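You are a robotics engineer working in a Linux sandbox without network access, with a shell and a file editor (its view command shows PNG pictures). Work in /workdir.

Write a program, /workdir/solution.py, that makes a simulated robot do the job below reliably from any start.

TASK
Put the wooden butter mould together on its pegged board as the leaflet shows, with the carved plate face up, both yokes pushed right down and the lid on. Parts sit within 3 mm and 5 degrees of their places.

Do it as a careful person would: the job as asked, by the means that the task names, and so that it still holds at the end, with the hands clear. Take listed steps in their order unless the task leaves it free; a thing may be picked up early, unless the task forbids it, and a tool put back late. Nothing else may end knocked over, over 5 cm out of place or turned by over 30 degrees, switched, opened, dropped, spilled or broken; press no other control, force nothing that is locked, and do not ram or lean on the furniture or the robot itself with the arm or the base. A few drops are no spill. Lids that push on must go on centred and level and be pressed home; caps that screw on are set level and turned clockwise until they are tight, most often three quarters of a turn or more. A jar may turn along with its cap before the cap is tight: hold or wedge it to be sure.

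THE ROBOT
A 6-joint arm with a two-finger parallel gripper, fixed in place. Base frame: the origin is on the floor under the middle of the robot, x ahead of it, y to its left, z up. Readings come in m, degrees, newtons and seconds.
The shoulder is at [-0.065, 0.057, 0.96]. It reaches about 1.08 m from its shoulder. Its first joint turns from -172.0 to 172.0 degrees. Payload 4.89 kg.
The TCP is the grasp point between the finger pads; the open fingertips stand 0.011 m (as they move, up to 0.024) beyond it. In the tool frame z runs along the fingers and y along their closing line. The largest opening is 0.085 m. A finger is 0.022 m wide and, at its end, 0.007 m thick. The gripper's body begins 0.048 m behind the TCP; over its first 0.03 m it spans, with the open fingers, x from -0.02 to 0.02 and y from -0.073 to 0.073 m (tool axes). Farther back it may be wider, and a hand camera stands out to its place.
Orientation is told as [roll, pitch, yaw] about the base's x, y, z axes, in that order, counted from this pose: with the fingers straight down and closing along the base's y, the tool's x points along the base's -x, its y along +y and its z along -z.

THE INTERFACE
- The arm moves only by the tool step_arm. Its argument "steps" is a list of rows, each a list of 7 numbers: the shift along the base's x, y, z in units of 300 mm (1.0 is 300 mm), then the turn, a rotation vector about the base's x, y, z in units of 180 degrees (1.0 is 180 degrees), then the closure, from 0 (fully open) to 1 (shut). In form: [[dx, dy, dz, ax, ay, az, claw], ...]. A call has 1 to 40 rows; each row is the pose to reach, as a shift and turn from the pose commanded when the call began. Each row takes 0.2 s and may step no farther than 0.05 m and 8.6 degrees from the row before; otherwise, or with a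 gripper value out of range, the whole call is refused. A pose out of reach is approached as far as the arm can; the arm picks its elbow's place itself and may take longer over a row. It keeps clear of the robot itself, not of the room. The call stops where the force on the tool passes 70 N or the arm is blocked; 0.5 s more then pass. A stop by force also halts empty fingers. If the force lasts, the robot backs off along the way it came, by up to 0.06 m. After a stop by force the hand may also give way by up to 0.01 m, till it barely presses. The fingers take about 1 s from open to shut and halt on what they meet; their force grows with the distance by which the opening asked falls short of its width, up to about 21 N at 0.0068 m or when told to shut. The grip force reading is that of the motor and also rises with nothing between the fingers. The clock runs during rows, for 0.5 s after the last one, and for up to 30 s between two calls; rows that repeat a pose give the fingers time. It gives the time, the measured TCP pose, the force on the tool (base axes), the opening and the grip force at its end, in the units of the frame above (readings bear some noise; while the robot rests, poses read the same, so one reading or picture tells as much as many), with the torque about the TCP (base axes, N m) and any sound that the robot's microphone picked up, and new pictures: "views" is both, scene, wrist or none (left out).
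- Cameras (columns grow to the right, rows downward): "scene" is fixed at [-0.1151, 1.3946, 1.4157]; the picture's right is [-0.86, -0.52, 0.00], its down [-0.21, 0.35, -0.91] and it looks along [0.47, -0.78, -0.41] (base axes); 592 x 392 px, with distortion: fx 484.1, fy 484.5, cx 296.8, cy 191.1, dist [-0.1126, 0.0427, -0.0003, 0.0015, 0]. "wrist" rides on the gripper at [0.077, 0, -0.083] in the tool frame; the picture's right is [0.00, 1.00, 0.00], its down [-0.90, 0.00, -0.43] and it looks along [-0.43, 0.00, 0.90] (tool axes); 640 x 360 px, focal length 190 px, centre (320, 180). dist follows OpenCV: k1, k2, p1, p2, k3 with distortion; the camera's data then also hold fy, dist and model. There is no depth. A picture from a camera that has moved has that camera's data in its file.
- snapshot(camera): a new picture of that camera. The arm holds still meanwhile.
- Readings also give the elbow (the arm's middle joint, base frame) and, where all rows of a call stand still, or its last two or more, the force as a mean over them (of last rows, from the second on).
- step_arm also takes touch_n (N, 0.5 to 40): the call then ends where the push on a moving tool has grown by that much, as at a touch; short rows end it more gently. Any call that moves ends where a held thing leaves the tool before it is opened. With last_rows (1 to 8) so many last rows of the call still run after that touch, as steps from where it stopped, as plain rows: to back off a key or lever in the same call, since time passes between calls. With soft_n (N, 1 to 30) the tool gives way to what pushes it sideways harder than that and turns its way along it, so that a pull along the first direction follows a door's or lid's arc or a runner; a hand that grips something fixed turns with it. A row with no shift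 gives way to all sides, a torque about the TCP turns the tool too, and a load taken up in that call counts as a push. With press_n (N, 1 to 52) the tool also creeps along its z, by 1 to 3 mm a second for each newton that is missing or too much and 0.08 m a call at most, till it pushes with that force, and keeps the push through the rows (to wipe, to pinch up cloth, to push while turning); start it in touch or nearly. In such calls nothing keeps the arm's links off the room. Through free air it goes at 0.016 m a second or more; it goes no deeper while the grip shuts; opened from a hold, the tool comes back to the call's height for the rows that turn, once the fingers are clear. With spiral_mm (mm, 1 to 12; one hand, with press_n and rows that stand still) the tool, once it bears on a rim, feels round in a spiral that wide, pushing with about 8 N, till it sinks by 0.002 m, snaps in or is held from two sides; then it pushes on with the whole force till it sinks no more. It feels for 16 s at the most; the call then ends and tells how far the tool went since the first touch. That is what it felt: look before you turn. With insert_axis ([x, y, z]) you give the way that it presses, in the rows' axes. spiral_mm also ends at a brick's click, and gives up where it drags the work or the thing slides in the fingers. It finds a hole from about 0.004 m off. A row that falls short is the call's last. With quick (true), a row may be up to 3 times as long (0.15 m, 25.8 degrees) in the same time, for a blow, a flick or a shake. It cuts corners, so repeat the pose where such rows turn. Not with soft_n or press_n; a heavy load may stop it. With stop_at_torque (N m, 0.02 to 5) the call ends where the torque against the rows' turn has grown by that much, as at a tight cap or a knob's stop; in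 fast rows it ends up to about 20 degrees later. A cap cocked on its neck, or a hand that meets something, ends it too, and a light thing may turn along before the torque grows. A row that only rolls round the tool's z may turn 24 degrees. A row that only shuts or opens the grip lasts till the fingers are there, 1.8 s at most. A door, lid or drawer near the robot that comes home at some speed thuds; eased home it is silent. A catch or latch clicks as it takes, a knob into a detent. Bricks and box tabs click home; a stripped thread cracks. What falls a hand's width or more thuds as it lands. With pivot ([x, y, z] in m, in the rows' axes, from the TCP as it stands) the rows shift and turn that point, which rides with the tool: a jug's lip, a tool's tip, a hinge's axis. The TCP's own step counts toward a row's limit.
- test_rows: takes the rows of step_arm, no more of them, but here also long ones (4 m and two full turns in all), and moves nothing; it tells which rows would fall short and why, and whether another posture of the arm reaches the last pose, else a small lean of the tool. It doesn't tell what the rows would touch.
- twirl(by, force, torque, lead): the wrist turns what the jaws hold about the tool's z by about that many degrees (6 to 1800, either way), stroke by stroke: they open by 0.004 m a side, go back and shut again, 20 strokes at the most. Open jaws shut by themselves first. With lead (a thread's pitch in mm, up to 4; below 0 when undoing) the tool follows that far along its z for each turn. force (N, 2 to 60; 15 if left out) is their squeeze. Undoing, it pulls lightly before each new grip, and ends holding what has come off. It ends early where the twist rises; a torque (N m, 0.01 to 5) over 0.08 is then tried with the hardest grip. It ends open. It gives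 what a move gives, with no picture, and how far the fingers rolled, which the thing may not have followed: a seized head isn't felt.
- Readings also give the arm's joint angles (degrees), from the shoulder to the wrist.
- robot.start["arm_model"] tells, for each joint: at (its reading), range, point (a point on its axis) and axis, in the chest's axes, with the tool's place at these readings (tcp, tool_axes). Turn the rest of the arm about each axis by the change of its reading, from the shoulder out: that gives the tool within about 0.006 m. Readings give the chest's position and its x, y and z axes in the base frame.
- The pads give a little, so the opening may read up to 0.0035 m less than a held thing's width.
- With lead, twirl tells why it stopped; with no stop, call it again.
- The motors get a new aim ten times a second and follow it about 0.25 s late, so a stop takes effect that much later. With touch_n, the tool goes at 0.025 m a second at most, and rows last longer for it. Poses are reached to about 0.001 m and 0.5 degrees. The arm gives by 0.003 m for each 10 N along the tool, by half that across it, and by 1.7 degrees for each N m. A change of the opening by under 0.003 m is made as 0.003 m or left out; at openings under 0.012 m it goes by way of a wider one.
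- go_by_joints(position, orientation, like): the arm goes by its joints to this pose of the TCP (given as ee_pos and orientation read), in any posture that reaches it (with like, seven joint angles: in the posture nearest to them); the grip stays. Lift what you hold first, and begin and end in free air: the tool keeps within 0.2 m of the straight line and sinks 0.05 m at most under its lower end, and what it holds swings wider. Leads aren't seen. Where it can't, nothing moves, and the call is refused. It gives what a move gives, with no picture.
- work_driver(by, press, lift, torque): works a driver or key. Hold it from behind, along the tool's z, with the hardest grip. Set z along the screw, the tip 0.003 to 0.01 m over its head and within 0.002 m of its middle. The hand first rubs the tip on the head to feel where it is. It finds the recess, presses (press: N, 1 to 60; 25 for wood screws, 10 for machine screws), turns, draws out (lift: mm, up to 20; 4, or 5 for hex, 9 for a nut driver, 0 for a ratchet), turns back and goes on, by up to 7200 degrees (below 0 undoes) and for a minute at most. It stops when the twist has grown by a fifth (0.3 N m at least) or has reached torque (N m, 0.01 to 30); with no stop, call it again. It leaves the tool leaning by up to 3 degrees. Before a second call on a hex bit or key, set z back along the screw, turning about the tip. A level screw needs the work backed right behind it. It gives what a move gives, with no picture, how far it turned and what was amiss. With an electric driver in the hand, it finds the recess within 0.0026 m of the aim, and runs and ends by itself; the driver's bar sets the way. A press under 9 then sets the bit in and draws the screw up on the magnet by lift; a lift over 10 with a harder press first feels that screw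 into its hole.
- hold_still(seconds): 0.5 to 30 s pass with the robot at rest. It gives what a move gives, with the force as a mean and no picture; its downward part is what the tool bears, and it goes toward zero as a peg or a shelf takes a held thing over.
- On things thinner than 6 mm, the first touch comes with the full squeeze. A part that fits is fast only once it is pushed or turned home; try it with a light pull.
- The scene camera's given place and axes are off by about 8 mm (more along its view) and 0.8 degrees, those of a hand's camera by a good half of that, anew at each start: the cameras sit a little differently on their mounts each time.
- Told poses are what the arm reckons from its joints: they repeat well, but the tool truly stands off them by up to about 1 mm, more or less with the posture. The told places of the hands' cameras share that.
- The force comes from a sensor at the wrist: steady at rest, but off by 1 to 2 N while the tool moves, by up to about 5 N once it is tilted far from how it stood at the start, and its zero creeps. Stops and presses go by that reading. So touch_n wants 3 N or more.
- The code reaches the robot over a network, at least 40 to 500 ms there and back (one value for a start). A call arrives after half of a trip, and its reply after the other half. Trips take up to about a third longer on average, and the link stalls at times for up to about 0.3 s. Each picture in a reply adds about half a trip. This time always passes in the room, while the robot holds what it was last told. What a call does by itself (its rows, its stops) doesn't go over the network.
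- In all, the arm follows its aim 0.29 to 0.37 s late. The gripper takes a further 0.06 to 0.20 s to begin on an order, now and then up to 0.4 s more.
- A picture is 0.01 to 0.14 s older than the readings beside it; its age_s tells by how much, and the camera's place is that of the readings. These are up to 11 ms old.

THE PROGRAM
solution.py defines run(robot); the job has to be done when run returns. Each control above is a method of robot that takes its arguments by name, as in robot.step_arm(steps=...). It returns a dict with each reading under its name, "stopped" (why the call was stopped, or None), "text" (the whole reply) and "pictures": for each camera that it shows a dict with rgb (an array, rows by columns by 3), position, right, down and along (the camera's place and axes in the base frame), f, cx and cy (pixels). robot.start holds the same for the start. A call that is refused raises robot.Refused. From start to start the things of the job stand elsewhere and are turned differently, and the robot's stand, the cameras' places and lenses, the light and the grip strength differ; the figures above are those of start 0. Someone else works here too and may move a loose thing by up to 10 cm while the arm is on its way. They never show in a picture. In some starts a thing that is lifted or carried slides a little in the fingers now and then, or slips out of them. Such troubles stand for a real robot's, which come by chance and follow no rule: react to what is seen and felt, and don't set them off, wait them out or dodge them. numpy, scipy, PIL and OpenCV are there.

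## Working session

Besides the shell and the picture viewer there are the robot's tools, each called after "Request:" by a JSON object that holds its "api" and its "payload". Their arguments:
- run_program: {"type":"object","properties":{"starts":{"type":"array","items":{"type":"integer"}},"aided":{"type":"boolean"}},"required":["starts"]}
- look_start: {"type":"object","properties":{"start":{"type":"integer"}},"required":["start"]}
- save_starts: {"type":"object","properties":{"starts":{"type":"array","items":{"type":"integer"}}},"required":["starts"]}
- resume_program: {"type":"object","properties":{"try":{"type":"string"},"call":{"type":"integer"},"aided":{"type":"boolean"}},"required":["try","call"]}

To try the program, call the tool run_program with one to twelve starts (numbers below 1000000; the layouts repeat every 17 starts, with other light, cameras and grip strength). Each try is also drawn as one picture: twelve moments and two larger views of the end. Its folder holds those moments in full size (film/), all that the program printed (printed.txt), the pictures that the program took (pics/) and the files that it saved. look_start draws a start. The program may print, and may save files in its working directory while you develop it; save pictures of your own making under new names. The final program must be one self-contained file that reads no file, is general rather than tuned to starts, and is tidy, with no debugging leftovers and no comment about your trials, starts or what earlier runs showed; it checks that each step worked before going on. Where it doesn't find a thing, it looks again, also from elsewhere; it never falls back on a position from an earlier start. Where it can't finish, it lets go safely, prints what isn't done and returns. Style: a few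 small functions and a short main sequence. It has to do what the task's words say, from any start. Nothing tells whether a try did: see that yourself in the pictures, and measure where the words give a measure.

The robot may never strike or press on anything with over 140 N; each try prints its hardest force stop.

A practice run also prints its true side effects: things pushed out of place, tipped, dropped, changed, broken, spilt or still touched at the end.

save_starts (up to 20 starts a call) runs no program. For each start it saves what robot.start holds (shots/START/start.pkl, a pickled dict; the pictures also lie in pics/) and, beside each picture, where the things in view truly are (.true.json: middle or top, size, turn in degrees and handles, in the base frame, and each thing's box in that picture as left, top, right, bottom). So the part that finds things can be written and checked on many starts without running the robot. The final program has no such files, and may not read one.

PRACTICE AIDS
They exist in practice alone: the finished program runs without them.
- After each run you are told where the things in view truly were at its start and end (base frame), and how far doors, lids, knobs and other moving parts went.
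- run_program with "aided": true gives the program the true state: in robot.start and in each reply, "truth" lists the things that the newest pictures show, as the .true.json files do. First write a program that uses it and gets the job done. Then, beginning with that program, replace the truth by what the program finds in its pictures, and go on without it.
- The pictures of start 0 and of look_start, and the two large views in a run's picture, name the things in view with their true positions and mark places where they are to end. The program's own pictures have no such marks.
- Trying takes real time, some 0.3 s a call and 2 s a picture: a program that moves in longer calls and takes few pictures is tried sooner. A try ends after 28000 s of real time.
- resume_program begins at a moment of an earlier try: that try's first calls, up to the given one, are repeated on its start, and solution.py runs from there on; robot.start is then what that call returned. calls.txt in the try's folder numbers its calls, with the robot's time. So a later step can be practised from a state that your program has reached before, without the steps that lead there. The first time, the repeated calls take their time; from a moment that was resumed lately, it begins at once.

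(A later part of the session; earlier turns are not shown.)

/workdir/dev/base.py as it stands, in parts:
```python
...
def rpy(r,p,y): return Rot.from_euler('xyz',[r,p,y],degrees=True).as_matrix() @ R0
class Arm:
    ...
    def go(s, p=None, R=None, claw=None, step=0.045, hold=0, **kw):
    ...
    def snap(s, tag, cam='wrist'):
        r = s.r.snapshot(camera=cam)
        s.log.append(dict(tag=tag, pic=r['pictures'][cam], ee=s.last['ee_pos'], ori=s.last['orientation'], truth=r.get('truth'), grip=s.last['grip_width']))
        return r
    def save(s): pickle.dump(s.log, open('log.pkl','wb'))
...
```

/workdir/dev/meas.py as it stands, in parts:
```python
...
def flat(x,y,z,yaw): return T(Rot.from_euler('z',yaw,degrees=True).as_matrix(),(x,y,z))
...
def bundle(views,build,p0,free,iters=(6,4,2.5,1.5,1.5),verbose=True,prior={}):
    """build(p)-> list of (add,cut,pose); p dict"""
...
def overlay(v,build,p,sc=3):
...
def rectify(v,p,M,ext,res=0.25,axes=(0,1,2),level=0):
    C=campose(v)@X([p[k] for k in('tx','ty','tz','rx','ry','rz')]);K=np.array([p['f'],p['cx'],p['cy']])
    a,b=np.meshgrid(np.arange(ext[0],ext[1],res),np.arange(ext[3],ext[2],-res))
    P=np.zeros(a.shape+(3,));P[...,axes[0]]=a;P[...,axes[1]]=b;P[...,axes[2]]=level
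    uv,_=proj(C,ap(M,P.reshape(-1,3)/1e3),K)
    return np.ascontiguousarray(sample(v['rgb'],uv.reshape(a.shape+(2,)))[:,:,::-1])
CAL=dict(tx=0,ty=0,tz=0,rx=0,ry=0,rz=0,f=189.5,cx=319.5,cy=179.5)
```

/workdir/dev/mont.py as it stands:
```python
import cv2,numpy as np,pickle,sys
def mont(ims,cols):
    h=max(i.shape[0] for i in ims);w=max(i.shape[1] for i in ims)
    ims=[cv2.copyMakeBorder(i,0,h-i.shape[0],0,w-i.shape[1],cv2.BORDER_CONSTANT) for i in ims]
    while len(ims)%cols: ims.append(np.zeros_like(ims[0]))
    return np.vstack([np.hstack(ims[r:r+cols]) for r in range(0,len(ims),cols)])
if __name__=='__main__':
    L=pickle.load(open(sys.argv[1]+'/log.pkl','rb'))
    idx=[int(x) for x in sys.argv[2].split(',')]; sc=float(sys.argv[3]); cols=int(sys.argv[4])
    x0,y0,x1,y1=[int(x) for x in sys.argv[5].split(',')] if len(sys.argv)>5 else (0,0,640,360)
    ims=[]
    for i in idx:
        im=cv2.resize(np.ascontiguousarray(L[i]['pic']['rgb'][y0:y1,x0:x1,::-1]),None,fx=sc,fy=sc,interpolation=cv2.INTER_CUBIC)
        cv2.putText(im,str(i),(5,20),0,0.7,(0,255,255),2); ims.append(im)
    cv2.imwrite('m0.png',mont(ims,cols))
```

View /workdir/m0.png

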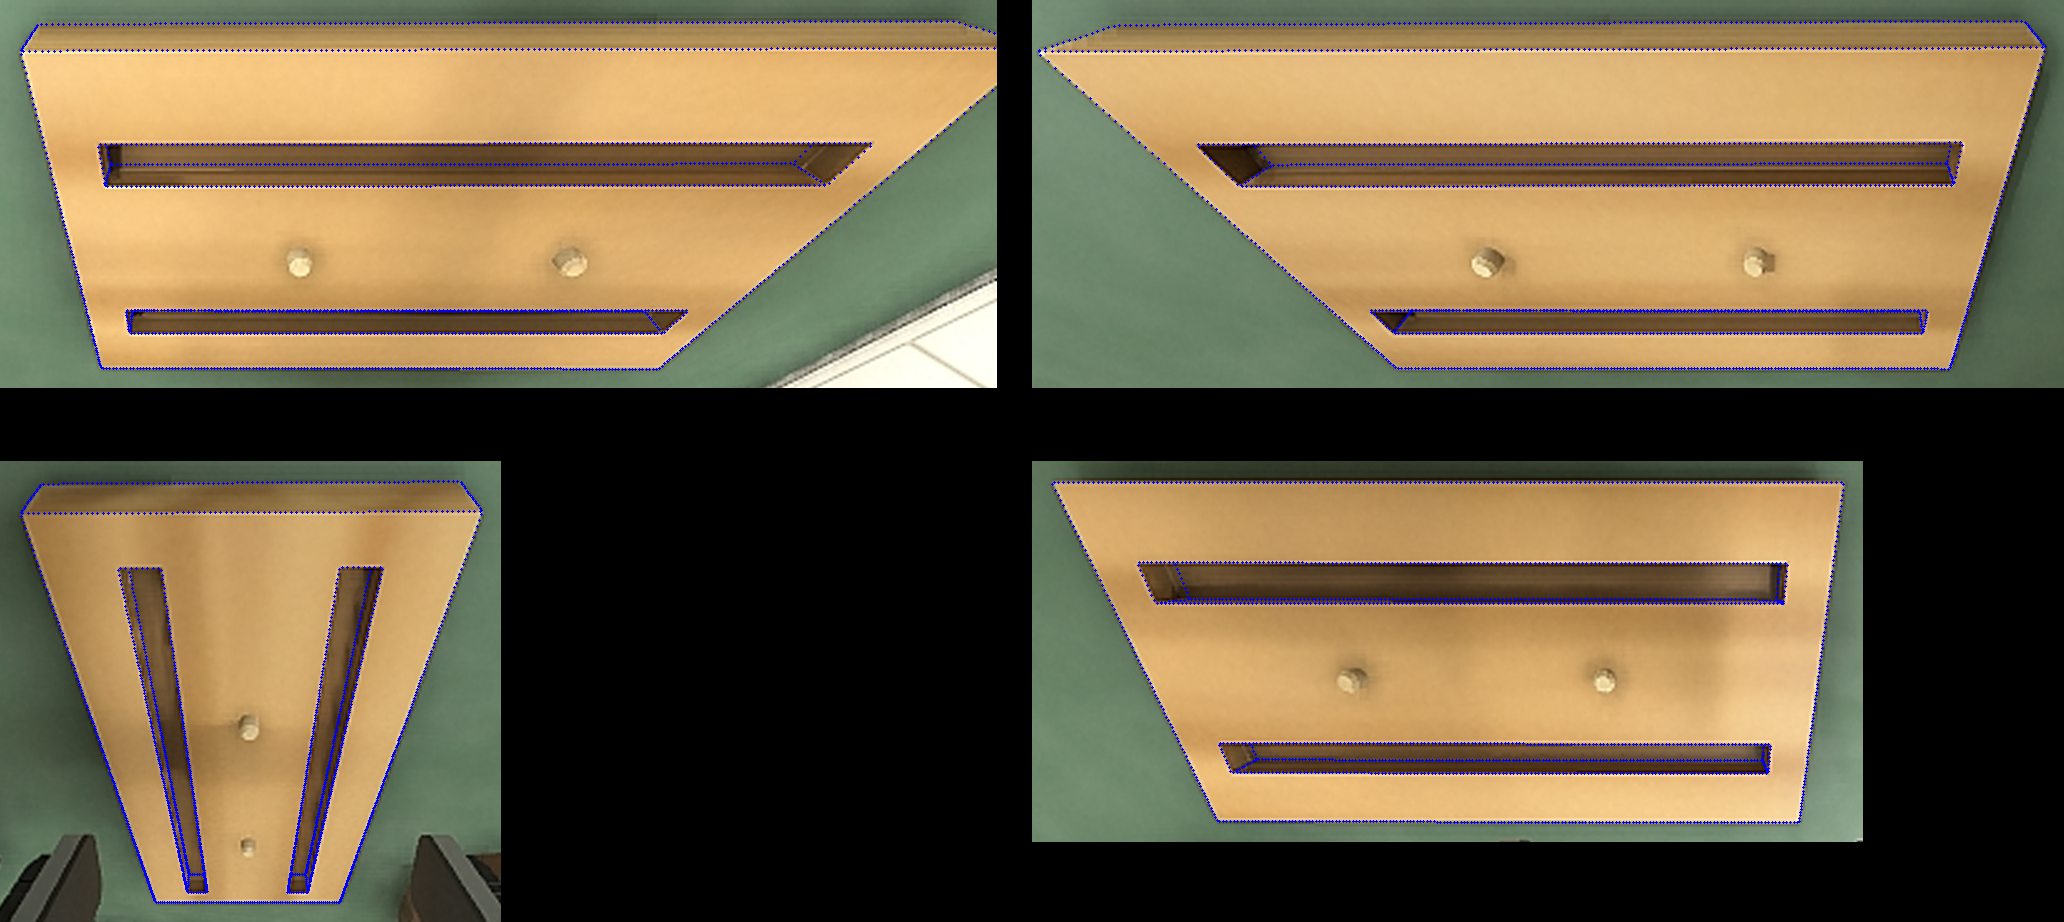

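```bash
cd /workdir; cat > dev/m2.py <<'EOF'
import sys;sys.path.insert(0,'dev')
from meas import *
from mont import mont
L=pickle.load(open('runs/004_start5/log.pkl','rb'))
cal=pickle.load(open('dev/cal5.pkl','rb'));cal={k:cal[k] for k in CAL}
V=[l['pic'] for l in L[12:24]]
def sides(p):
    add=[(-p['L'],p['L'],-p['W'],p['W'],0,p['H'])]
    cut=[(s*p['gx']-p['gw'],s*p['gx']+p['gw'],p['gd'],10,-1,80) for s in(-1,1)]+[(s*p['nx']-p['nw'],s*p['nx']+p['nw'],-10,10,p['nz'],80) for s in(-1,1)]
    hol=([(-125,125,-50,50,0,p['hh'])],[(-p['sl'],p['sl'],s*p['sy']-p['sw'],s*p['sy']+p['sw'],10,40) for s in(-1,1)],flat(p['x'],p['y'],p['z'],p['yaw']))
    return [(add,cut,flat(p['x1'],p['y1'],p['z']+.01,p['a1'])),(add,cut,flat(p['x2'],p['y2'],p['z']+.01,p['a2'])),hol]
p=dict(cal,x=.793,y=.401,z=.74,yaw=-80,x1=.765,y1=.396,a1=-80,x2=.822,y2=.406,a2=100,L=113,W=6,H=72,gx=71,gw=6.7,gd=1,nx=94,nw=8,nz=60,hh=22,sl=114,sy=29,sw=7)
P=['x','y','yaw','x1','y1','a1','x2','y2','a2','z']
p,_=bundle(V,sides,p,P,iters=(4,2))
p,_=bundle(V,sides,p,P+['gx','gw','gd','nx','nw','nz'],iters=(5,4,3,2))
p,_=bundle(V,sides,p,P+['gx','gw','gd','nx','nw','nz','L','W','H','hh','sl','sy','sw'],iters=(2,1.5,1.2))
ims=[overlay(V[i],sides,p,2.5) for i in (5,7)]
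V=[l['pic'] for l in L[24:30]]
def yoke(p):
    return [([(-p['W'],p['W'],-p['L'],p['L'],0,p['H'])],[(-10,10,s*p['ny']-p['nw'],s*p['ny']+p['nw'],-1,p['nz']) for s in(-1,1)],flat(p['x'],p['y'],p['z'],p['yaw']))]
p=dict(cal,x=.629,y=.517,z=.74,yaw=100,W=7,L=54,H=38,ny=34,nw=6.7,nz=12)
p,_=bundle(V,yoke,p,['x','y','z','yaw'],iters=(4,2))
p,_=bundle(V,yoke,p,['x','y','z','yaw','ny','nw','nz','W','L','H'],iters=(4,3,2,1.5))
ims+=[overlay(V[i],yoke,p,6) for i in (1,5)]
cv2.imwrite('m0.png',mont(ims,2))
V=[l['pic'] for l in L[42:48]]
def plate(p): return [([(-p['L'],p['L'],-p['W'],p['W'],0,p['H'])],[],flat(p['x'],p['y'],p['z'],p['yaw']))]
p=dict(cal,x=.639,y=-.298,z=.74,yaw=-166,L=64,W=27,H=16)
p,_=bundle(V,plate,p,['x','y','z','yaw'],iters=(2,1.5))
p,_=bundle(V,plate,p,['x','y','z','yaw','L','W','H'],iters=(1.5,1.5))
ims=[rectify(V[i],p,flat(p['x'],p['y'],p['z'],p['yaw']),(-80,80,-45,45),.2,level=p['H']) for i in (0,2)]
V=[l['pic'] for l in L[38:42]]
def lid(p): return [([(-p['L'],p['L'],-p['W'],p['W'],p['h'],p['H'])],[],flat(p['x'],p['y'],p['z'],p['yaw']))]
p=dict(cal,x=.582,y=-.102,z=.74,yaw=-9,L=74,W=40,H=14,h=7)
p,_=bundle(V,lid,p,['x','y','H','yaw'],iters=(8,5,3,2,1.5))
p,_=bundle(V,lid,p,['x','y','H','yaw','L','W','h'],iters=(3,2,1.5))
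ims+=[rectify(V[0],p,flat(p['x'],p['y'],p['z'],p['yaw']),(-80,80,-45,45),.2,level=50),rectify(V[3],p,flat(p['x'],p['y'],p['z'],p['yaw']),(-80,80,-10,80),.2,axes=(0,2,1),level=0)]
p=pickle.load(open('dev/cal5.pkl','rb'))
ims+=[rectify(L[i]['pic'],p,flat(p['x'],p['y'],p['z'],p['yaw']),(-80,80,-45,45),.2,level=29.5) for i in (0,3)]
for im in ims:
    for x in range(0,800,50): cv2.line(im,(x,0),(x,12),(0,0,255),1);cv2.line(im,(x,222),(x,228),(255,0,0),1)
cv2.imwrite('m1.png',mont(ims,2))
EOF
time python3 dev/m2.py
```

```text
n 12520 med 0.228 {'x': 0.79373, 'y': 0.40033, 'yaw': -80.2837, 'x1': 0.76495, 'y1': 0.39555, 'a1': -80.27549, 'x2': 0.82231, 'y2': 0.40543, 'a2': 99.72964, 'z': 0.73986}
n 12501 med 0.222 {'x': 0.79373, 'y': 0.40032, 'yaw': -80.28304, 'x1': 0.76495, 'y1': 0.39556, 'a1': -80.27617, 'x2': 0.82229, 'y2': 0.40545, 'a2': 99.73387, 'z': 0.73988, 'gx': 70.85663, 'gw': 6.77183, 'gd': 0.92822, 'nx': 94.05733, 'nw': 7.72182, 'nz': 60.0586}
n 12690 med 0.183 {'x': 0.79369, 'y': 0.40035, 'yaw': -80.27429, 'x1': 0.76495, 'y1': 0.39556, 'a1': -80.27082, 'x2': 0.82226, 'y2': 0.40542, 'a2': 99.7402, 'z': 0.74088, 'gx': 70.88907, 'gw': 6.73267, 'gd': 0.92317, 'nx': 94.0497, 'nw': 7.70651, 'nz': 59.258, 'L': 112.78335, 'W': 5.88461, 'H': 71.07543, 'hh': 20.71767, 'sl': 113.64474, 'sy': 28.85623, 'sw': 6.91427}
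n 937 med 0.204 {'x': 0.62954, 'y': 0.51667, 'z': 0.73999, 'yaw': 99.93875}
n 938 med 0.105 {'x': 0.62951, 'y': 0.51665, 'z': 0.74088, 'yaw': 99.94116, 'ny': 34.08864, 'nw': 6.7488, 'nz': 11.57209, 'W': 6.83714, 'L': 53.68898, 'H': 37.05601}
n 1146 med 0.2 {'x': 0.63885, 'y': -0.29747, 'z': 0.73991, 'yaw': -166.40379}
n 1145 med 0.149 {'x': 0.63877, 'y': -0.29747, 'z': 0.7406, 'yaw': -166.36798, 'L': 63.89646, 'W': 26.75405, 'H': 15.42369}
n 878 med 0.163 {'x': 0.58261, 'y': -0.10214, 'H': 18.65862, 'yaw': -9.21509}
n 901 med 0.153 {'x': 0.58256, 'y': -0.10225, 'H': 19.43403, 'yaw': -9.21622, 'L': 73.60866, 'W': 39.76957, 'h': 12.82867}
real	0m12.471s
user	0m16.618s
sys	0m0.578s
```

View /workdir/m0.png

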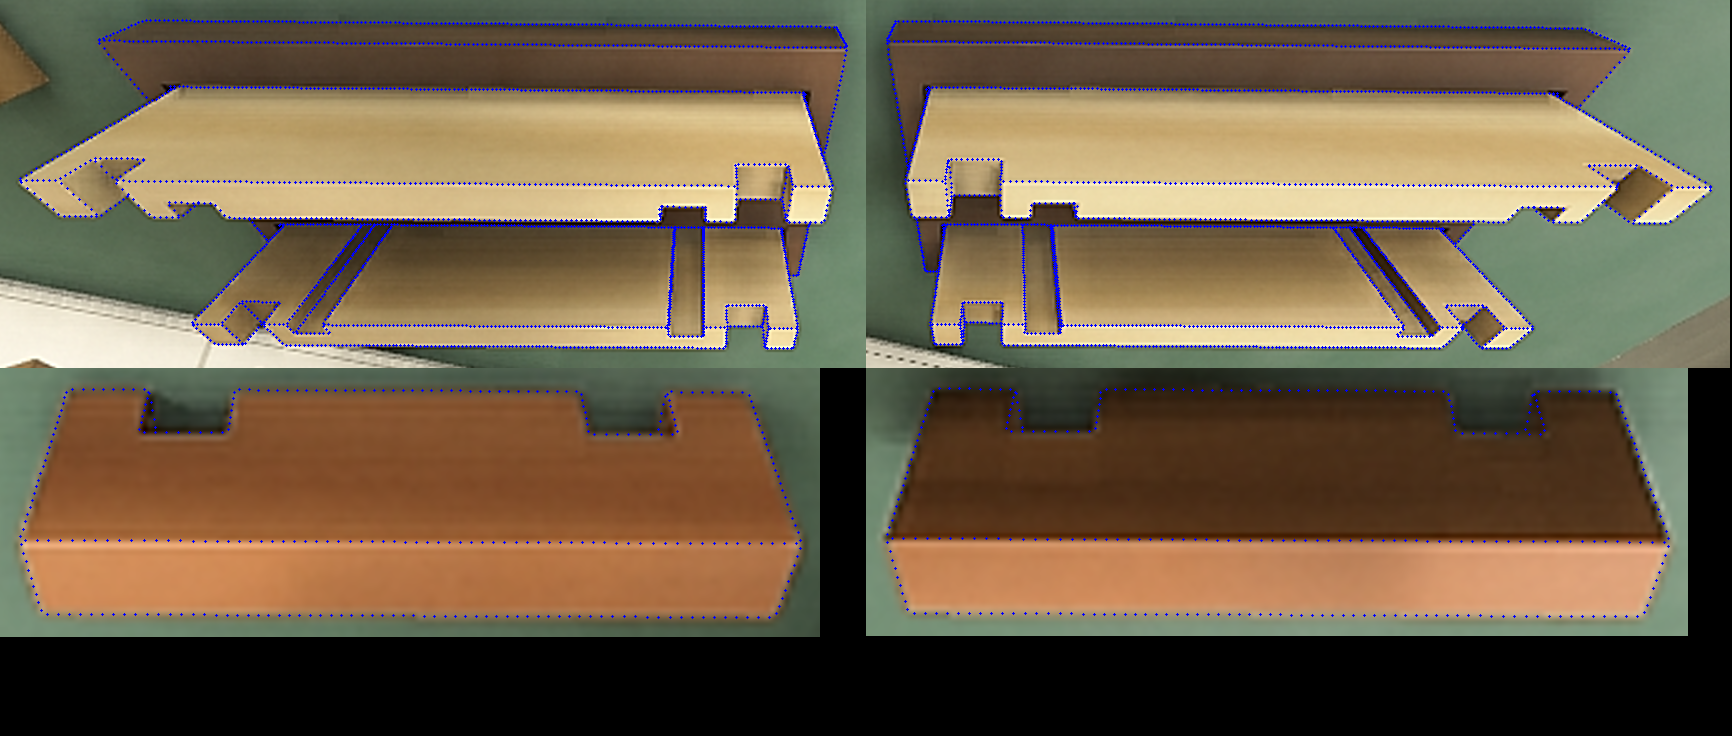

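View /workdir/m1.png

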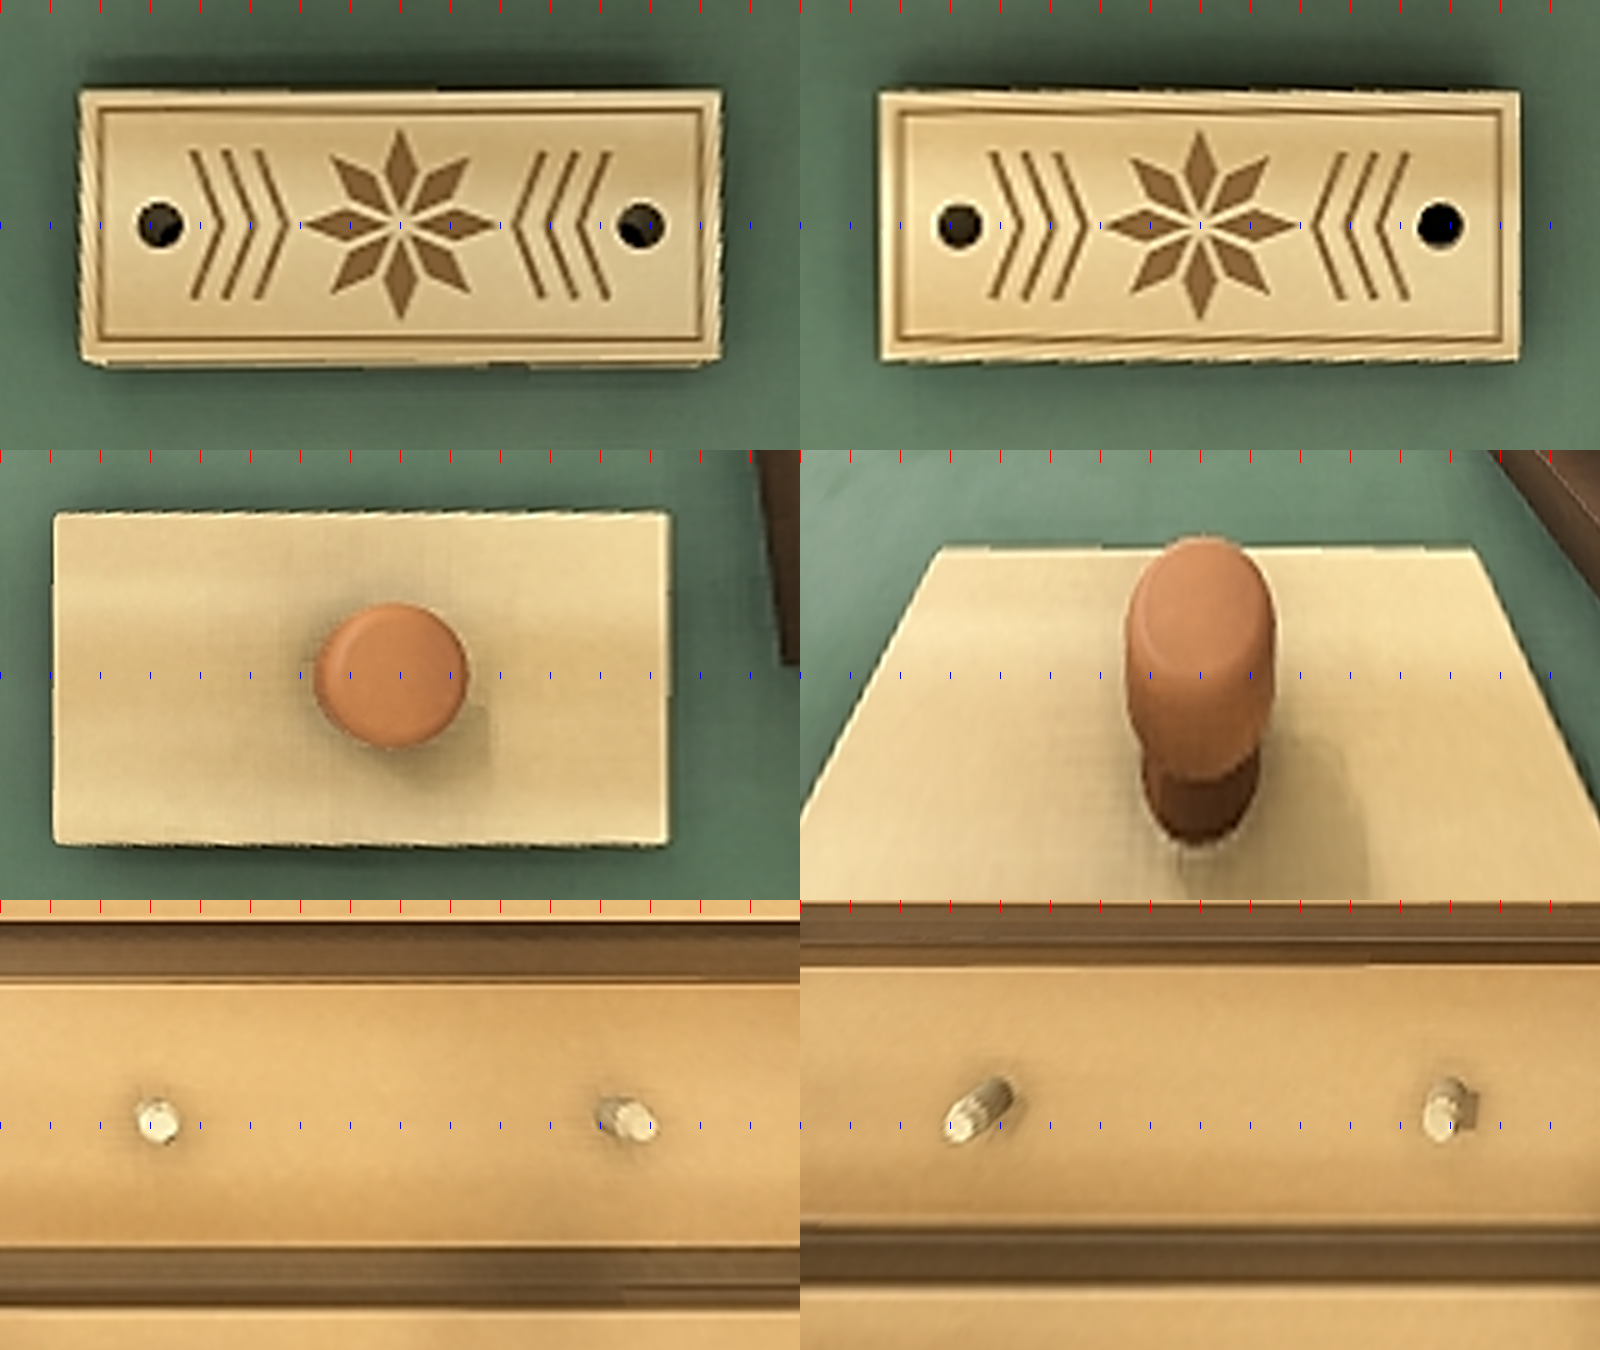

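```bash
cd /workdir; df -h . | tail -1; cat dev/base.py > solution.py; cat >> solution.py <<'EOF'
def show(tag,a,r): print(tag,'aim',np.round(a.p,4),'ee',r['ee_pos'],r['orientation'],'F',r['ft_force'],r.get('mean force'),'w',r['grip_width'],r['grasp_force'],'t',r['time_s'],r['stopped'])
def run(robot):
    a = Arm(robot)
    a.go([0.45,0.15,0.85],hold=1)
    for claw in (0,0.36,0.86,1.0):
        a.go([0.45,0.15,0.775],claw=claw,hold=6)
        r=a.go([0.45,0.15,0.74],touch_n=4,step=0.004); show('touch',a,r)
        if claw==0: print(r['text'], list(r.keys()))
        r=a.go(hold=3); show('stay',a,r)
        r=a.go(a.p+[0,0,0.01],hold=1); show('up',a,r)
        a.snap('fingers')
    a.go([0.45,0.15,0.85],hold=1)
    for d in ([0.0003,0,0],[0.0003,0,0],[-0.0003,0,0],[0,0.0003,0],[0,-0.0003,0],[0,0,-0.02],[0,0,0.02],[0.1,0,0],[-0.1,0,0]):
        r=a.go(a.p+d); show('small',a,r)
        r=a.go(hold=2); show('  stay',a,r); print('   ',a.snap('x')['pictures']['wrist']['right'])
    for y in (0.1,0.2,0.1,30,0):
        r=a.go(R=rpy(0,0,y),hold=1); show('yaw',a,r); print('   ',y,np.degrees(np.arcsin(-a.snap('x')['pictures']['wrist']['right'][0])))
    t=robot.test_rows(steps=[[2.0,0,0,0,0,0,0]]); print(t)
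    a.log=a.log[:4]
    for (x,y,top,yaw,w,depth) in ((0.76495,0.39556,0.822,-80.27,12,25),(0.745,-0.04,0.812,-2,12,20),(0.62951,0.51665,0.778,9.94,14,16),(0.63877,-0.29747,0.756,13.6,54,13),(0.58256,-0.10225,0.79,-9.2,28,20)):
        c=1-(w+20)/85
        a.go([a.p[0],a.p[1],0.9],claw=c)
        a.go([x,y,0.9],rpy(0,0,yaw),hold=1)
        z=top-depth/1e3+(0.024 if w<50 else 0.02)
        a.go([x,y,z],hold=1); a.snap('open')
        r=a.go(claw=1,hold=5); show('grip',a,r)
        r=a.go([x,y,z+0.03],hold=3); show('lift',a,r); a.snap('held')
        r=a.go([x,y,z-0.003],touch_n=5,step=0.004); show('down',a,r)
        r=a.go(claw=c,hold=3)
    a.go([a.p[0],a.p[1],0.9],claw=c)
    a.save()
EOF
```

```text
/dev/vda        252G  1.5G   80G   2% /
```

Request:
{"api": "run_program", "payload": {"starts": [5]}}

```text
start 5: the program ran to its end; ended at 134 s after 106 calls; force stops 0; side effects: none; picture: runs/005_start5/film.png
truly, at the start (base frame, m): mould board middle [0.67, 0.144, 0.755], turned 4.0 degrees; carved plate middle [0.639, -0.298, 0.748], turned -166.0 degrees; long mould side middle [0.765, 0.396, 0.786], turned -80.0 degrees; short mould end middle [0.745, -0.04, 0.781], turned -92.0 degrees; locking yoke middle [0.629, 0.517, 0.759], turned 100.0 degrees; long mould side middle [0.822, 0.406, 0.786], turned 100.0 degrees; short mould end middle [0.743, -0.098, 0.781], turned -92.0 degrees; locking yoke middle [0.614, 0.334, 0.759], turned 78.0 degrees; mould lid middle [0.582, -0.102, 0.765], turned -9.0 degrees; short draining holder middle [0.744, -0.069, 0.751], turned -92.0 degrees; long draining holder middle [0.793, 0.401, 0.751], turned -80.0 degrees
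truly, at the end (base frame, m): mould board middle [0.67, 0.144, 0.755], turned 4.0 degrees; carved plate middle [0.639, -0.298, 0.748], turned -166.0 degrees; long mould side middle [0.764, 0.396, 0.786], turned -80.0 degrees; short mould end middle [0.745, -0.04, 0.781], turned -92.0 degrees; locking yoke middle [0.629, 0.517, 0.759], turned 100.0 degrees; long mould side middle [0.822, 0.406, 0.786], turned 100.0 degrees; short mould end middle [0.743, -0.098, 0.781], turned -92.0 degrees; locking yoke middle [0.614, 0.334, 0.759], turned 78.0 degrees; mould lid middle [0.583, -0.102, 0.765], turned -9.0 degrees; short draining holder middle [0.744, -0.069, 0.751], turned -92.0 degrees
ose now lies on the row's line, as far along as the tool got
down aim [ 0.7455 -0.0401  0.816 ] ee [0.7455, -0.0401, 0.816] [0.0, 0.2, -2.1] F [0.3, 0.3, 0.7] None w 0.012 40.0 t 85.9 stopped in row 9: the force on the tool changed by as much as was asked; the commanded pose now lies on the row's line, as far along as the tool got
grip aim [0.6295 0.5167 0.786 ] ee [0.6293, 0.517, 0.7858] [-0.1, -0.1, 9.9] F [0.1, -0.3, 0.9] [0.04, -0.08, 0.76] w 0.0141 39.4 t 96.7 None
lift aim [0.6295 0.5167 0.816 ] ee [0.6293, 0.5169, 0.8154] [-0.1, -0.1, 9.9] F [0.8, -0.1, -0.4] [0.65, -0.19, -0.37] w 0.0141 40.6 t 98.2 None
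stopped stopped in row 9: the force on the tool changed by as much as was asked; the commanded pose now lies on the row's line, as far along as the tool got
down aim [0.6295 0.5171 0.7858] ee [0.6295, 0.5171, 0.7858] [-0.1, -0.1, 9.9] F [1.1, -0.2, 0.5] None w 0.0141 40.5 t 100.9 stopped in row 9: the force on the tool changed by as much as was asked; the commanded pose now lies on the row's line, as far along as the tool got
grip aim [ 0.6388 -0.2975  0.763 ] ee [0.639, -0.2973, 0.7633] [0.0, 0.0, 13.6] F [0.7, 0.2, 0.2] [0.45, 0.41, 0.3] w 0.0536 38.5 t 113.1 None
lift aim [ 0.6388 -0.2975  0.793 ] ee [0.6391, -0.2974, 0.793] [0.0, 0.0, 13.6] F [0.5, 0.0, -0.5] [0.28, 0.12, -0.45] w 0.0536 39.3 t 114.7 None
stopped stopped in row 9: the force on the tool changed by as much as was asked; the commanded pose now lies on the row's line, as far along as the tool got
down aim [ 0.6388 -0.2978  0.763 ] ee [0.6388, -0.2978, 0.763] [0.0, 0.0, 13.6] F [-0.1, -0.3, 0.4] None w 0.0536 38.6 t 117.4 stopped in row 9: the force on the tool changed by as much as was asked; the commanded pose now lies on the row's line, as far along as the tool got
grip aim [ 0.5826 -0.1022  0.794 ] ee [0.5823, -0.1016, 0.7944] [0.1, -0.1, -9.0] F [0.2, 0.4, 1.3] [0.2, -0.01, 1.09] w 0.0296 40.0 t 126.8 None
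lift aim [ 0.5826 -0.1022  0.824 ] ee [0.5822, -0.1019, 0.8241] [0.1, -0.1, -9.0] F [0.2, 0.1, -1.4] [-0.06, 0.18, -1.21] w 0.0296 40.1 t 128.3 None
stopped stopped in row 9: the force on the tool changed by as much as was asked; the commanded pose now lies on the row's line, as far along as the tool got
down aim [ 0.5826 -0.102   0.7943] ee [0.5826, -0.102, 0.7943] [0.1, -0.1, -9.0] F [0.7, -0.1, 0.7] None w 0.0296 40.2 t 131.1 stopped in row 9: the force on the tool changed by as much as was asked; the commanded pose now lies on the row's line, as far along as the tool got
```

```bash
cd /workdir; grep -v '^stopped' runs/005_start5/printed.txt | head -88 | cut -c1-330 | sed 's/stopped in row.*/STOP/'; python3 dev/mont.py runs/005_start5 0,2,4,5,7,9,11,13 1.3 2
```

```text
touch aim [0.4499 0.1498 0.751 ] ee [0.4499, 0.1498, 0.751] [0.0, 0.1, -0.1] F [0.8, 0.1, 1.5] None w 0.0851 0.3 t 6.6 STOP
time_s: 6.6
ee_pos: [0.4499, 0.1498, 0.751]
orientation: [0.0, 0.1, -0.1]
ft_force: [0.8, 0.1, 1.5]
moment: [-0.01, 0.07, 0.03]
grip_width: 0.0851
grasp_force: 0.3
joint angles: [2.3, 20.8, 0.0, 137.5, 158.2, 90.0, 2.4]
elbow: [0.21, 0.0132, 1.357]
joints allow a turn about the tool's z of: [170.0, -170.0]
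chest position: [0.0, -0.0, 0.96]
chest axes: [[1.0, 0.0, 0.0], [0.0, 1.0, 0.0], [0.0, 0.0, 1.0]]
stay aim [0.4499 0.1498 0.751 ] ee [0.4499, 0.1498, 0.751] [0.0, 0.1, -0.1] F [0.7, 0.0, 0.8] [0.73, 0.14, 0.85] w 0.0851 0.7 t 8.1 None
up aim [0.4499 0.1498 0.761 ] ee [0.4502, 0.1498, 0.761] [0.0, 0.1, -0.1] F [0.2, -0.5, -0.5] None w 0.0851 0.0 t 9.2 None
touch aim [0.4501 0.1499 0.7602] ee [0.4501, 0.1499, 0.7602] [0.0, 0.1, -0.1] F [0.5, -0.1, 1.1] None w 0.0543 0.1 t 13.2 STOP
stay aim [0.4501 0.1499 0.7602] ee [0.4501, 0.1499, 0.7602] [0.0, 0.1, -0.1] F [0.4, 0.0, 0.6] [0.46, -0.05, 0.85] w 0.0543 0.0 t 14.7 None
up aim [0.4501 0.1499 0.7702] ee [0.4501, 0.15, 0.7704] [0.0, 0.1, -0.1] F [0.4, -0.4, 0.0] None w 0.0543 0.0 t 15.8 None
touch aim [0.4506 0.15   0.7647] ee [0.4506, 0.15, 0.7647] [0.0, 0.1, -0.1] F [1.0, -0.1, 1.4] None w 0.0116 0.1 t 19.6 STOP
stay aim [0.4506 0.15   0.7647] ee [0.4506, 0.15, 0.7647] [0.0, 0.1, -0.1] F [1.0, 0.0, 0.6] [1.0, 0.1, 0.64] w 0.0116 0.2 t 21.1 None
up aim [0.4506 0.15   0.7747] ee [0.4502, 0.1499, 0.7747] [0.0, 0.1, -0.1] F [-0.1, 0.0, -0.3] None w 0.0116 0.1 t 22.2 None
touch aim [0.4495 0.1496 0.764 ] ee [0.4495, 0.1496, 0.764] [0.0, 0.1, -0.1] F [0.3, 0.8, 1.3] None w 0.0 32.3 t 26.4 STOP
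stay aim [0.4495 0.1496 0.764 ] ee [0.4495, 0.1496, 0.764] [0.0, 0.1, -0.1] F [0.3, 0.7, 0.3] [0.59, 0.69, 0.18] w 0.0 31.9 t 27.9 None
up aim [0.4495 0.1496 0.774 ] ee [0.4494, 0.1496, 0.7735] [0.0, 0.1, -0.1] F [0.4, 0.7, -1.0] None w 0.0 32.2 t 29.1 None
small aim [0.4503 0.15   0.85  ] ee [0.4502, 0.1504, 0.8498] [0.0, 0.1, -0.1] F [0.6, -0.2, -0.3] None w 0.0 32.2 t 31.4 None
  stay aim [0.4503 0.15   0.85  ] ee [0.4502, 0.1504, 0.8498] [0.0, 0.1, -0.1] F [0.5, -0.2, -0.3] [0.49, -0.15, -0.29] w 0.0 32.4 t 32.7 None
    [ 0.0016  1.     -0.0015]
small aim [0.4506 0.15   0.85  ] ee [0.4502, 0.1504, 0.8498] [0.0, 0.1, -0.1] F [0.4, -0.1, -0.4] None w 0.0 32.1 t 33.7 None
  stay aim [0.4506 0.15   0.85  ] ee [0.4502, 0.1504, 0.8498] [0.0, 0.1, -0.1] F [0.6, -0.3, -0.3] [0.48, -0.16, -0.33] w 0.0 31.7 t 35.1 None
    [ 0.0017  1.     -0.0015]
small aim [0.4503 0.15   0.85  ] ee [0.4502, 0.1504, 0.8498] [0.0, 0.1, -0.1] F [0.4, -0.2, -0.2] None w 0.0 31.9 t 36.1 None
  stay aim [0.4503 0.15   0.85  ] ee [0.4502, 0.1504, 0.8498] [0.0, 0.1, -0.1] F [0.3, -0.1, -0.6] [0.45, -0.16, -0.35] w 0.0 32.4 t 37.4 None
    [ 0.0016  1.     -0.0016]
small aim [0.4503 0.1503 0.85  ] ee [0.4502, 0.1504, 0.8498] [0.0, 0.1, -0.1] F [0.3, -0.2, -0.4] None w 0.0 31.9 t 38.4 None
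  stay aim [0.4503 0.1503 0.85  ] ee [0.4502, 0.1504, 0.8498] [0.0, 0.1, -0.1] F [0.6, -0.3, -0.3] [0.47, -0.14, -0.34] w 0.0 32.2 t 39.7 None
    [ 0.0016  1.     -0.0016]
small aim [0.4503 0.15   0.85  ] ee [0.4502, 0.1504, 0.8498] [0.0, 0.1, -0.1] F [0.3, -0.1, -0.3] None w 0.0 32.0 t 40.6 None
  stay aim [0.4503 0.15   0.85  ] ee [0.4502, 0.1504, 0.8498] [0.0, 0.1, -0.1] F [0.4, -0.2, -0.3] [0.46, -0.13, -0.37] w 0.0 32.0 t 42.0 None
    [ 0.0016  1.     -0.0015]
small aim [0.4503 0.15   0.83  ] ee [0.4499, 0.1503, 0.8302] [0.0, 0.1, -0.1] F [-0.2, 0.3, 0.2] None w 0.0 32.2 t 43.0 None
  stay aim [0.4503 0.15   0.83  ] ee [0.45, 0.1503, 0.8303] [0.0, 0.1, -0.1] F [0.1, 0.4, 0.4] [0.03, 0.23, 0.57] w 0.0 32.5 t 44.3 None
    [ 0.0015  1.     -0.0014]
small aim [0.4503 0.15   0.85  ] ee [0.4502, 0.1507, 0.8505] [0.0, 0.0, -0.1] F [0.0, 0.3, -0.2] None w 0.0 32.4 t 45.2 None
  stay aim [0.4503 0.15   0.85  ] ee [0.45, 0.1506, 0.8502] [0.0, 0.1, -0.1] F [0.1, 0.3, 0.0] [0.12, 0.34, 0.02] w 0.0 31.5 t 46.5 None
    [ 0.0017  1.     -0.0017]
small aim [0.5503 0.15   0.85  ] ee [0.5507, 0.1503, 0.8493] [-0.1, 0.3, -0.1] F [0.4, -0.1, -0.3] None w 0.0 32.4 t 47.9 None
  stay aim [0.5503 0.15   0.85  ] ee [0.5505, 0.1505, 0.8494] [0.0, 0.1, -0.1] F [0.4, 0.2, -0.2] [0.39, 0.07, -0.21] w 0.0 32.0 t 49.2 None
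    [ 0.0019  1.     -0.0013]
small aim [0.4503 0.15   0.85  ] ee [0.4501, 0.1506, 0.8501] [0.0, -0.1, -0.1] F [0.6, -0.1, -0.2] None w 0.0 32.2 t 50.6 None
  stay aim [0.4503 0.15   0.85  ] ee [0.4503, 0.1507, 0.8499] [0.0, 0.1, -0.1] F [0.4, 0.0, -0.3] [0.4, 0.02, -0.19] w 0.0 32.5 t 52.0 None
    [ 0.0017  1.     -0.0011]
yaw aim [0.4503 0.15   0.85  ] ee [0.4503, 0.1507, 0.8499] [0.0, 0.1, -0.1] F [0.4, 0.1, 0.0] None w 0.0 32.3 t 53.1 None
    0.1 -0.09740287208799508
yaw aim [0.4503 0.15   0.85  ] ee [0.4503, 0.1506, 0.8499] [0.0, 0.1, -0.1] F [0.6, 0.2, -0.2] None w 0.0 32.4 t 54.4 None
    0.2 -0.09740287208799508
yaw aim [0.4503 0.15   0.85  ] ee [0.4503, 0.1506, 0.8499] [0.0, 0.1, -0.1] F [0.6, -0.1, 0.0] None w 0.0 31.9 t 55.5 None
    0.1 -0.09740287208799508
yaw aim [0.4503 0.15   0.85  ] ee [0.4503, 0.1507, 0.85] [0.0, 0.1, 30.1] F [1.2, 0.0, 0.6] None w 0.0 32.3 t 57.3 None
    30 30.072802137701522
yaw aim [0.4503 0.15   0.85  ] ee [0.4503, 0.1507, 0.85] [0.0, 0.1, 0.1] F [0.7, -0.4, 0.1] None w 0.0 31.7 t 59.1 None
    0 0.11459163542067485
{'stopped': None, 'text': 'would fall short: row 1 (row 1: joint 3 at its end (1 is at the shoulder); short by 0.086 m and 0.0 degrees; no clear posture reaches the last pose from here)', 'would fall short': 'row 1 (row 1: joint 3 at its end (1 is at the shoulder); short by 0.086 m and 0.0 degrees; no clear posture reaches the l
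grip aim [0.765  0.3956 0.821 ] ee [0.7649, 0.3958, 0.8211] [0.0, -0.1, -80.2] F [0.1, 0.4, -0.3] [0.38, 0.48, -0.07] w 0.012 39.8 t 67.4 None
lift aim [0.765  0.3956 0.851 ] ee [0.7647, 0.3958, 0.8508] [0.0, -0.1, -80.2] F [0.3, 0.1, -1.5] [0.05, 0.02, -1.07] w 0.012 39.4 t 68.9 None
down aim [0.7646 0.3958 0.8212] ee [0.7646, 0.3958, 0.8212] [0.0, -0.1, -80.2] F [0.0, 0.1, 0.2] None w 0.012 40.3 t 71.7 STOP
grip aim [ 0.745 -0.04   0.816] ee [0.7455, -0.0403, 0.8161] [0.0, 0.2, -2.0] F [0.7, 0.0, 0.4] [0.72, -0.01, 0.45] w 0.012 40.3 t 81.6 None
lift aim [ 0.745 -0.04   0.846] ee [0.7453, -0.0399, 0.8457] [0.0, 0.2, -2.0] F [0.8, 0.0, -0.4] [0.53, -0.04, -0.09] w 0.012 40.1 t 83.1 None
down aim [ 0.7455 -0.0401  0.816 ] ee [0.7455, -0.0401, 0.816] [0.0, 0.2, -2.1] F [0.3, 0.3, 0.7] None w 0.012 40.0 t 85.9 STOP
grip aim [0.6295 0.5167 0.786 ] ee [0.6293, 0.517, 0.7858] [-0.1, -0.1, 9.9] F [0.1, -0.3, 0.9] [0.04, -0.08, 0.76] w 0.0141 39.4 t 96.7 None
lift aim [0.6295 0.5167 0.816 ] ee [0.6293, 0.5169, 0.8154] [-0.1, -0.1, 9.9] F [0.8, -0.1, -0.4] [0.65, -0.19, -0.37] w 0.0141 40.6 t 98.2 None
down aim [0.6295 0.5171 0.7858] ee [0.6295, 0.5171, 0.7858] [-0.1, -0.1, 9.9] F [1.1, -0.2, 0.5] None w 0.0141 40.5 t 100.9 STOP
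grip aim [ 0.6388 -0.2975  0.763 ] ee [0.639, -0.2973, 0.7633] [0.0, 0.0, 13.6] F [0.7, 0.2, 0.2] [0.45, 0.41, 0.3] w 0.0536 38.5 t 113.1 None
lift aim [ 0.6388 -0.2975  0.793 ] ee [0.6391, -0.2974, 0.793] [0.0, 0.0, 13.6] F [0.5, 0.0, -0.5] [0.28, 0.12, -0.45] w 0.0536 39.3 t 114.7 None
down aim [ 0.6388 -0.2978  0.763 ] ee [0.6388, -0.2978, 0.763] [0.0, 0.0, 13.6] F [-0.1, -0.3, 0.4] None w 0.0536 38.6 t 117.4 STOP
grip aim [ 0.5826 -0.1022  0.794 ] ee [0.5823, -0.1016, 0.7944] [0.1, -0.1, -9.0] F [0.2, 0.4, 1.3] [0.2, -0.01, 1.09] w 0.0296 40.0 t 126.8 None
lift aim [ 0.5826 -0.1022  0.824 ] ee [0.5822, -0.1019, 0.8241] [0.1, -0.1, -9.0] F [0.2, 0.1, -1.4] [-0.06, 0.18, -1.21] w 0.0296 40.1 t 128.3 None
down aim [ 0.5826 -0.102   0.7943] ee [0.5826, -0.102, 0.7943] [0.1, -0.1, -9.0] F [0.7, -0.1, 0.7] None w 0.0296 40.2 t 131.1 STOP
```

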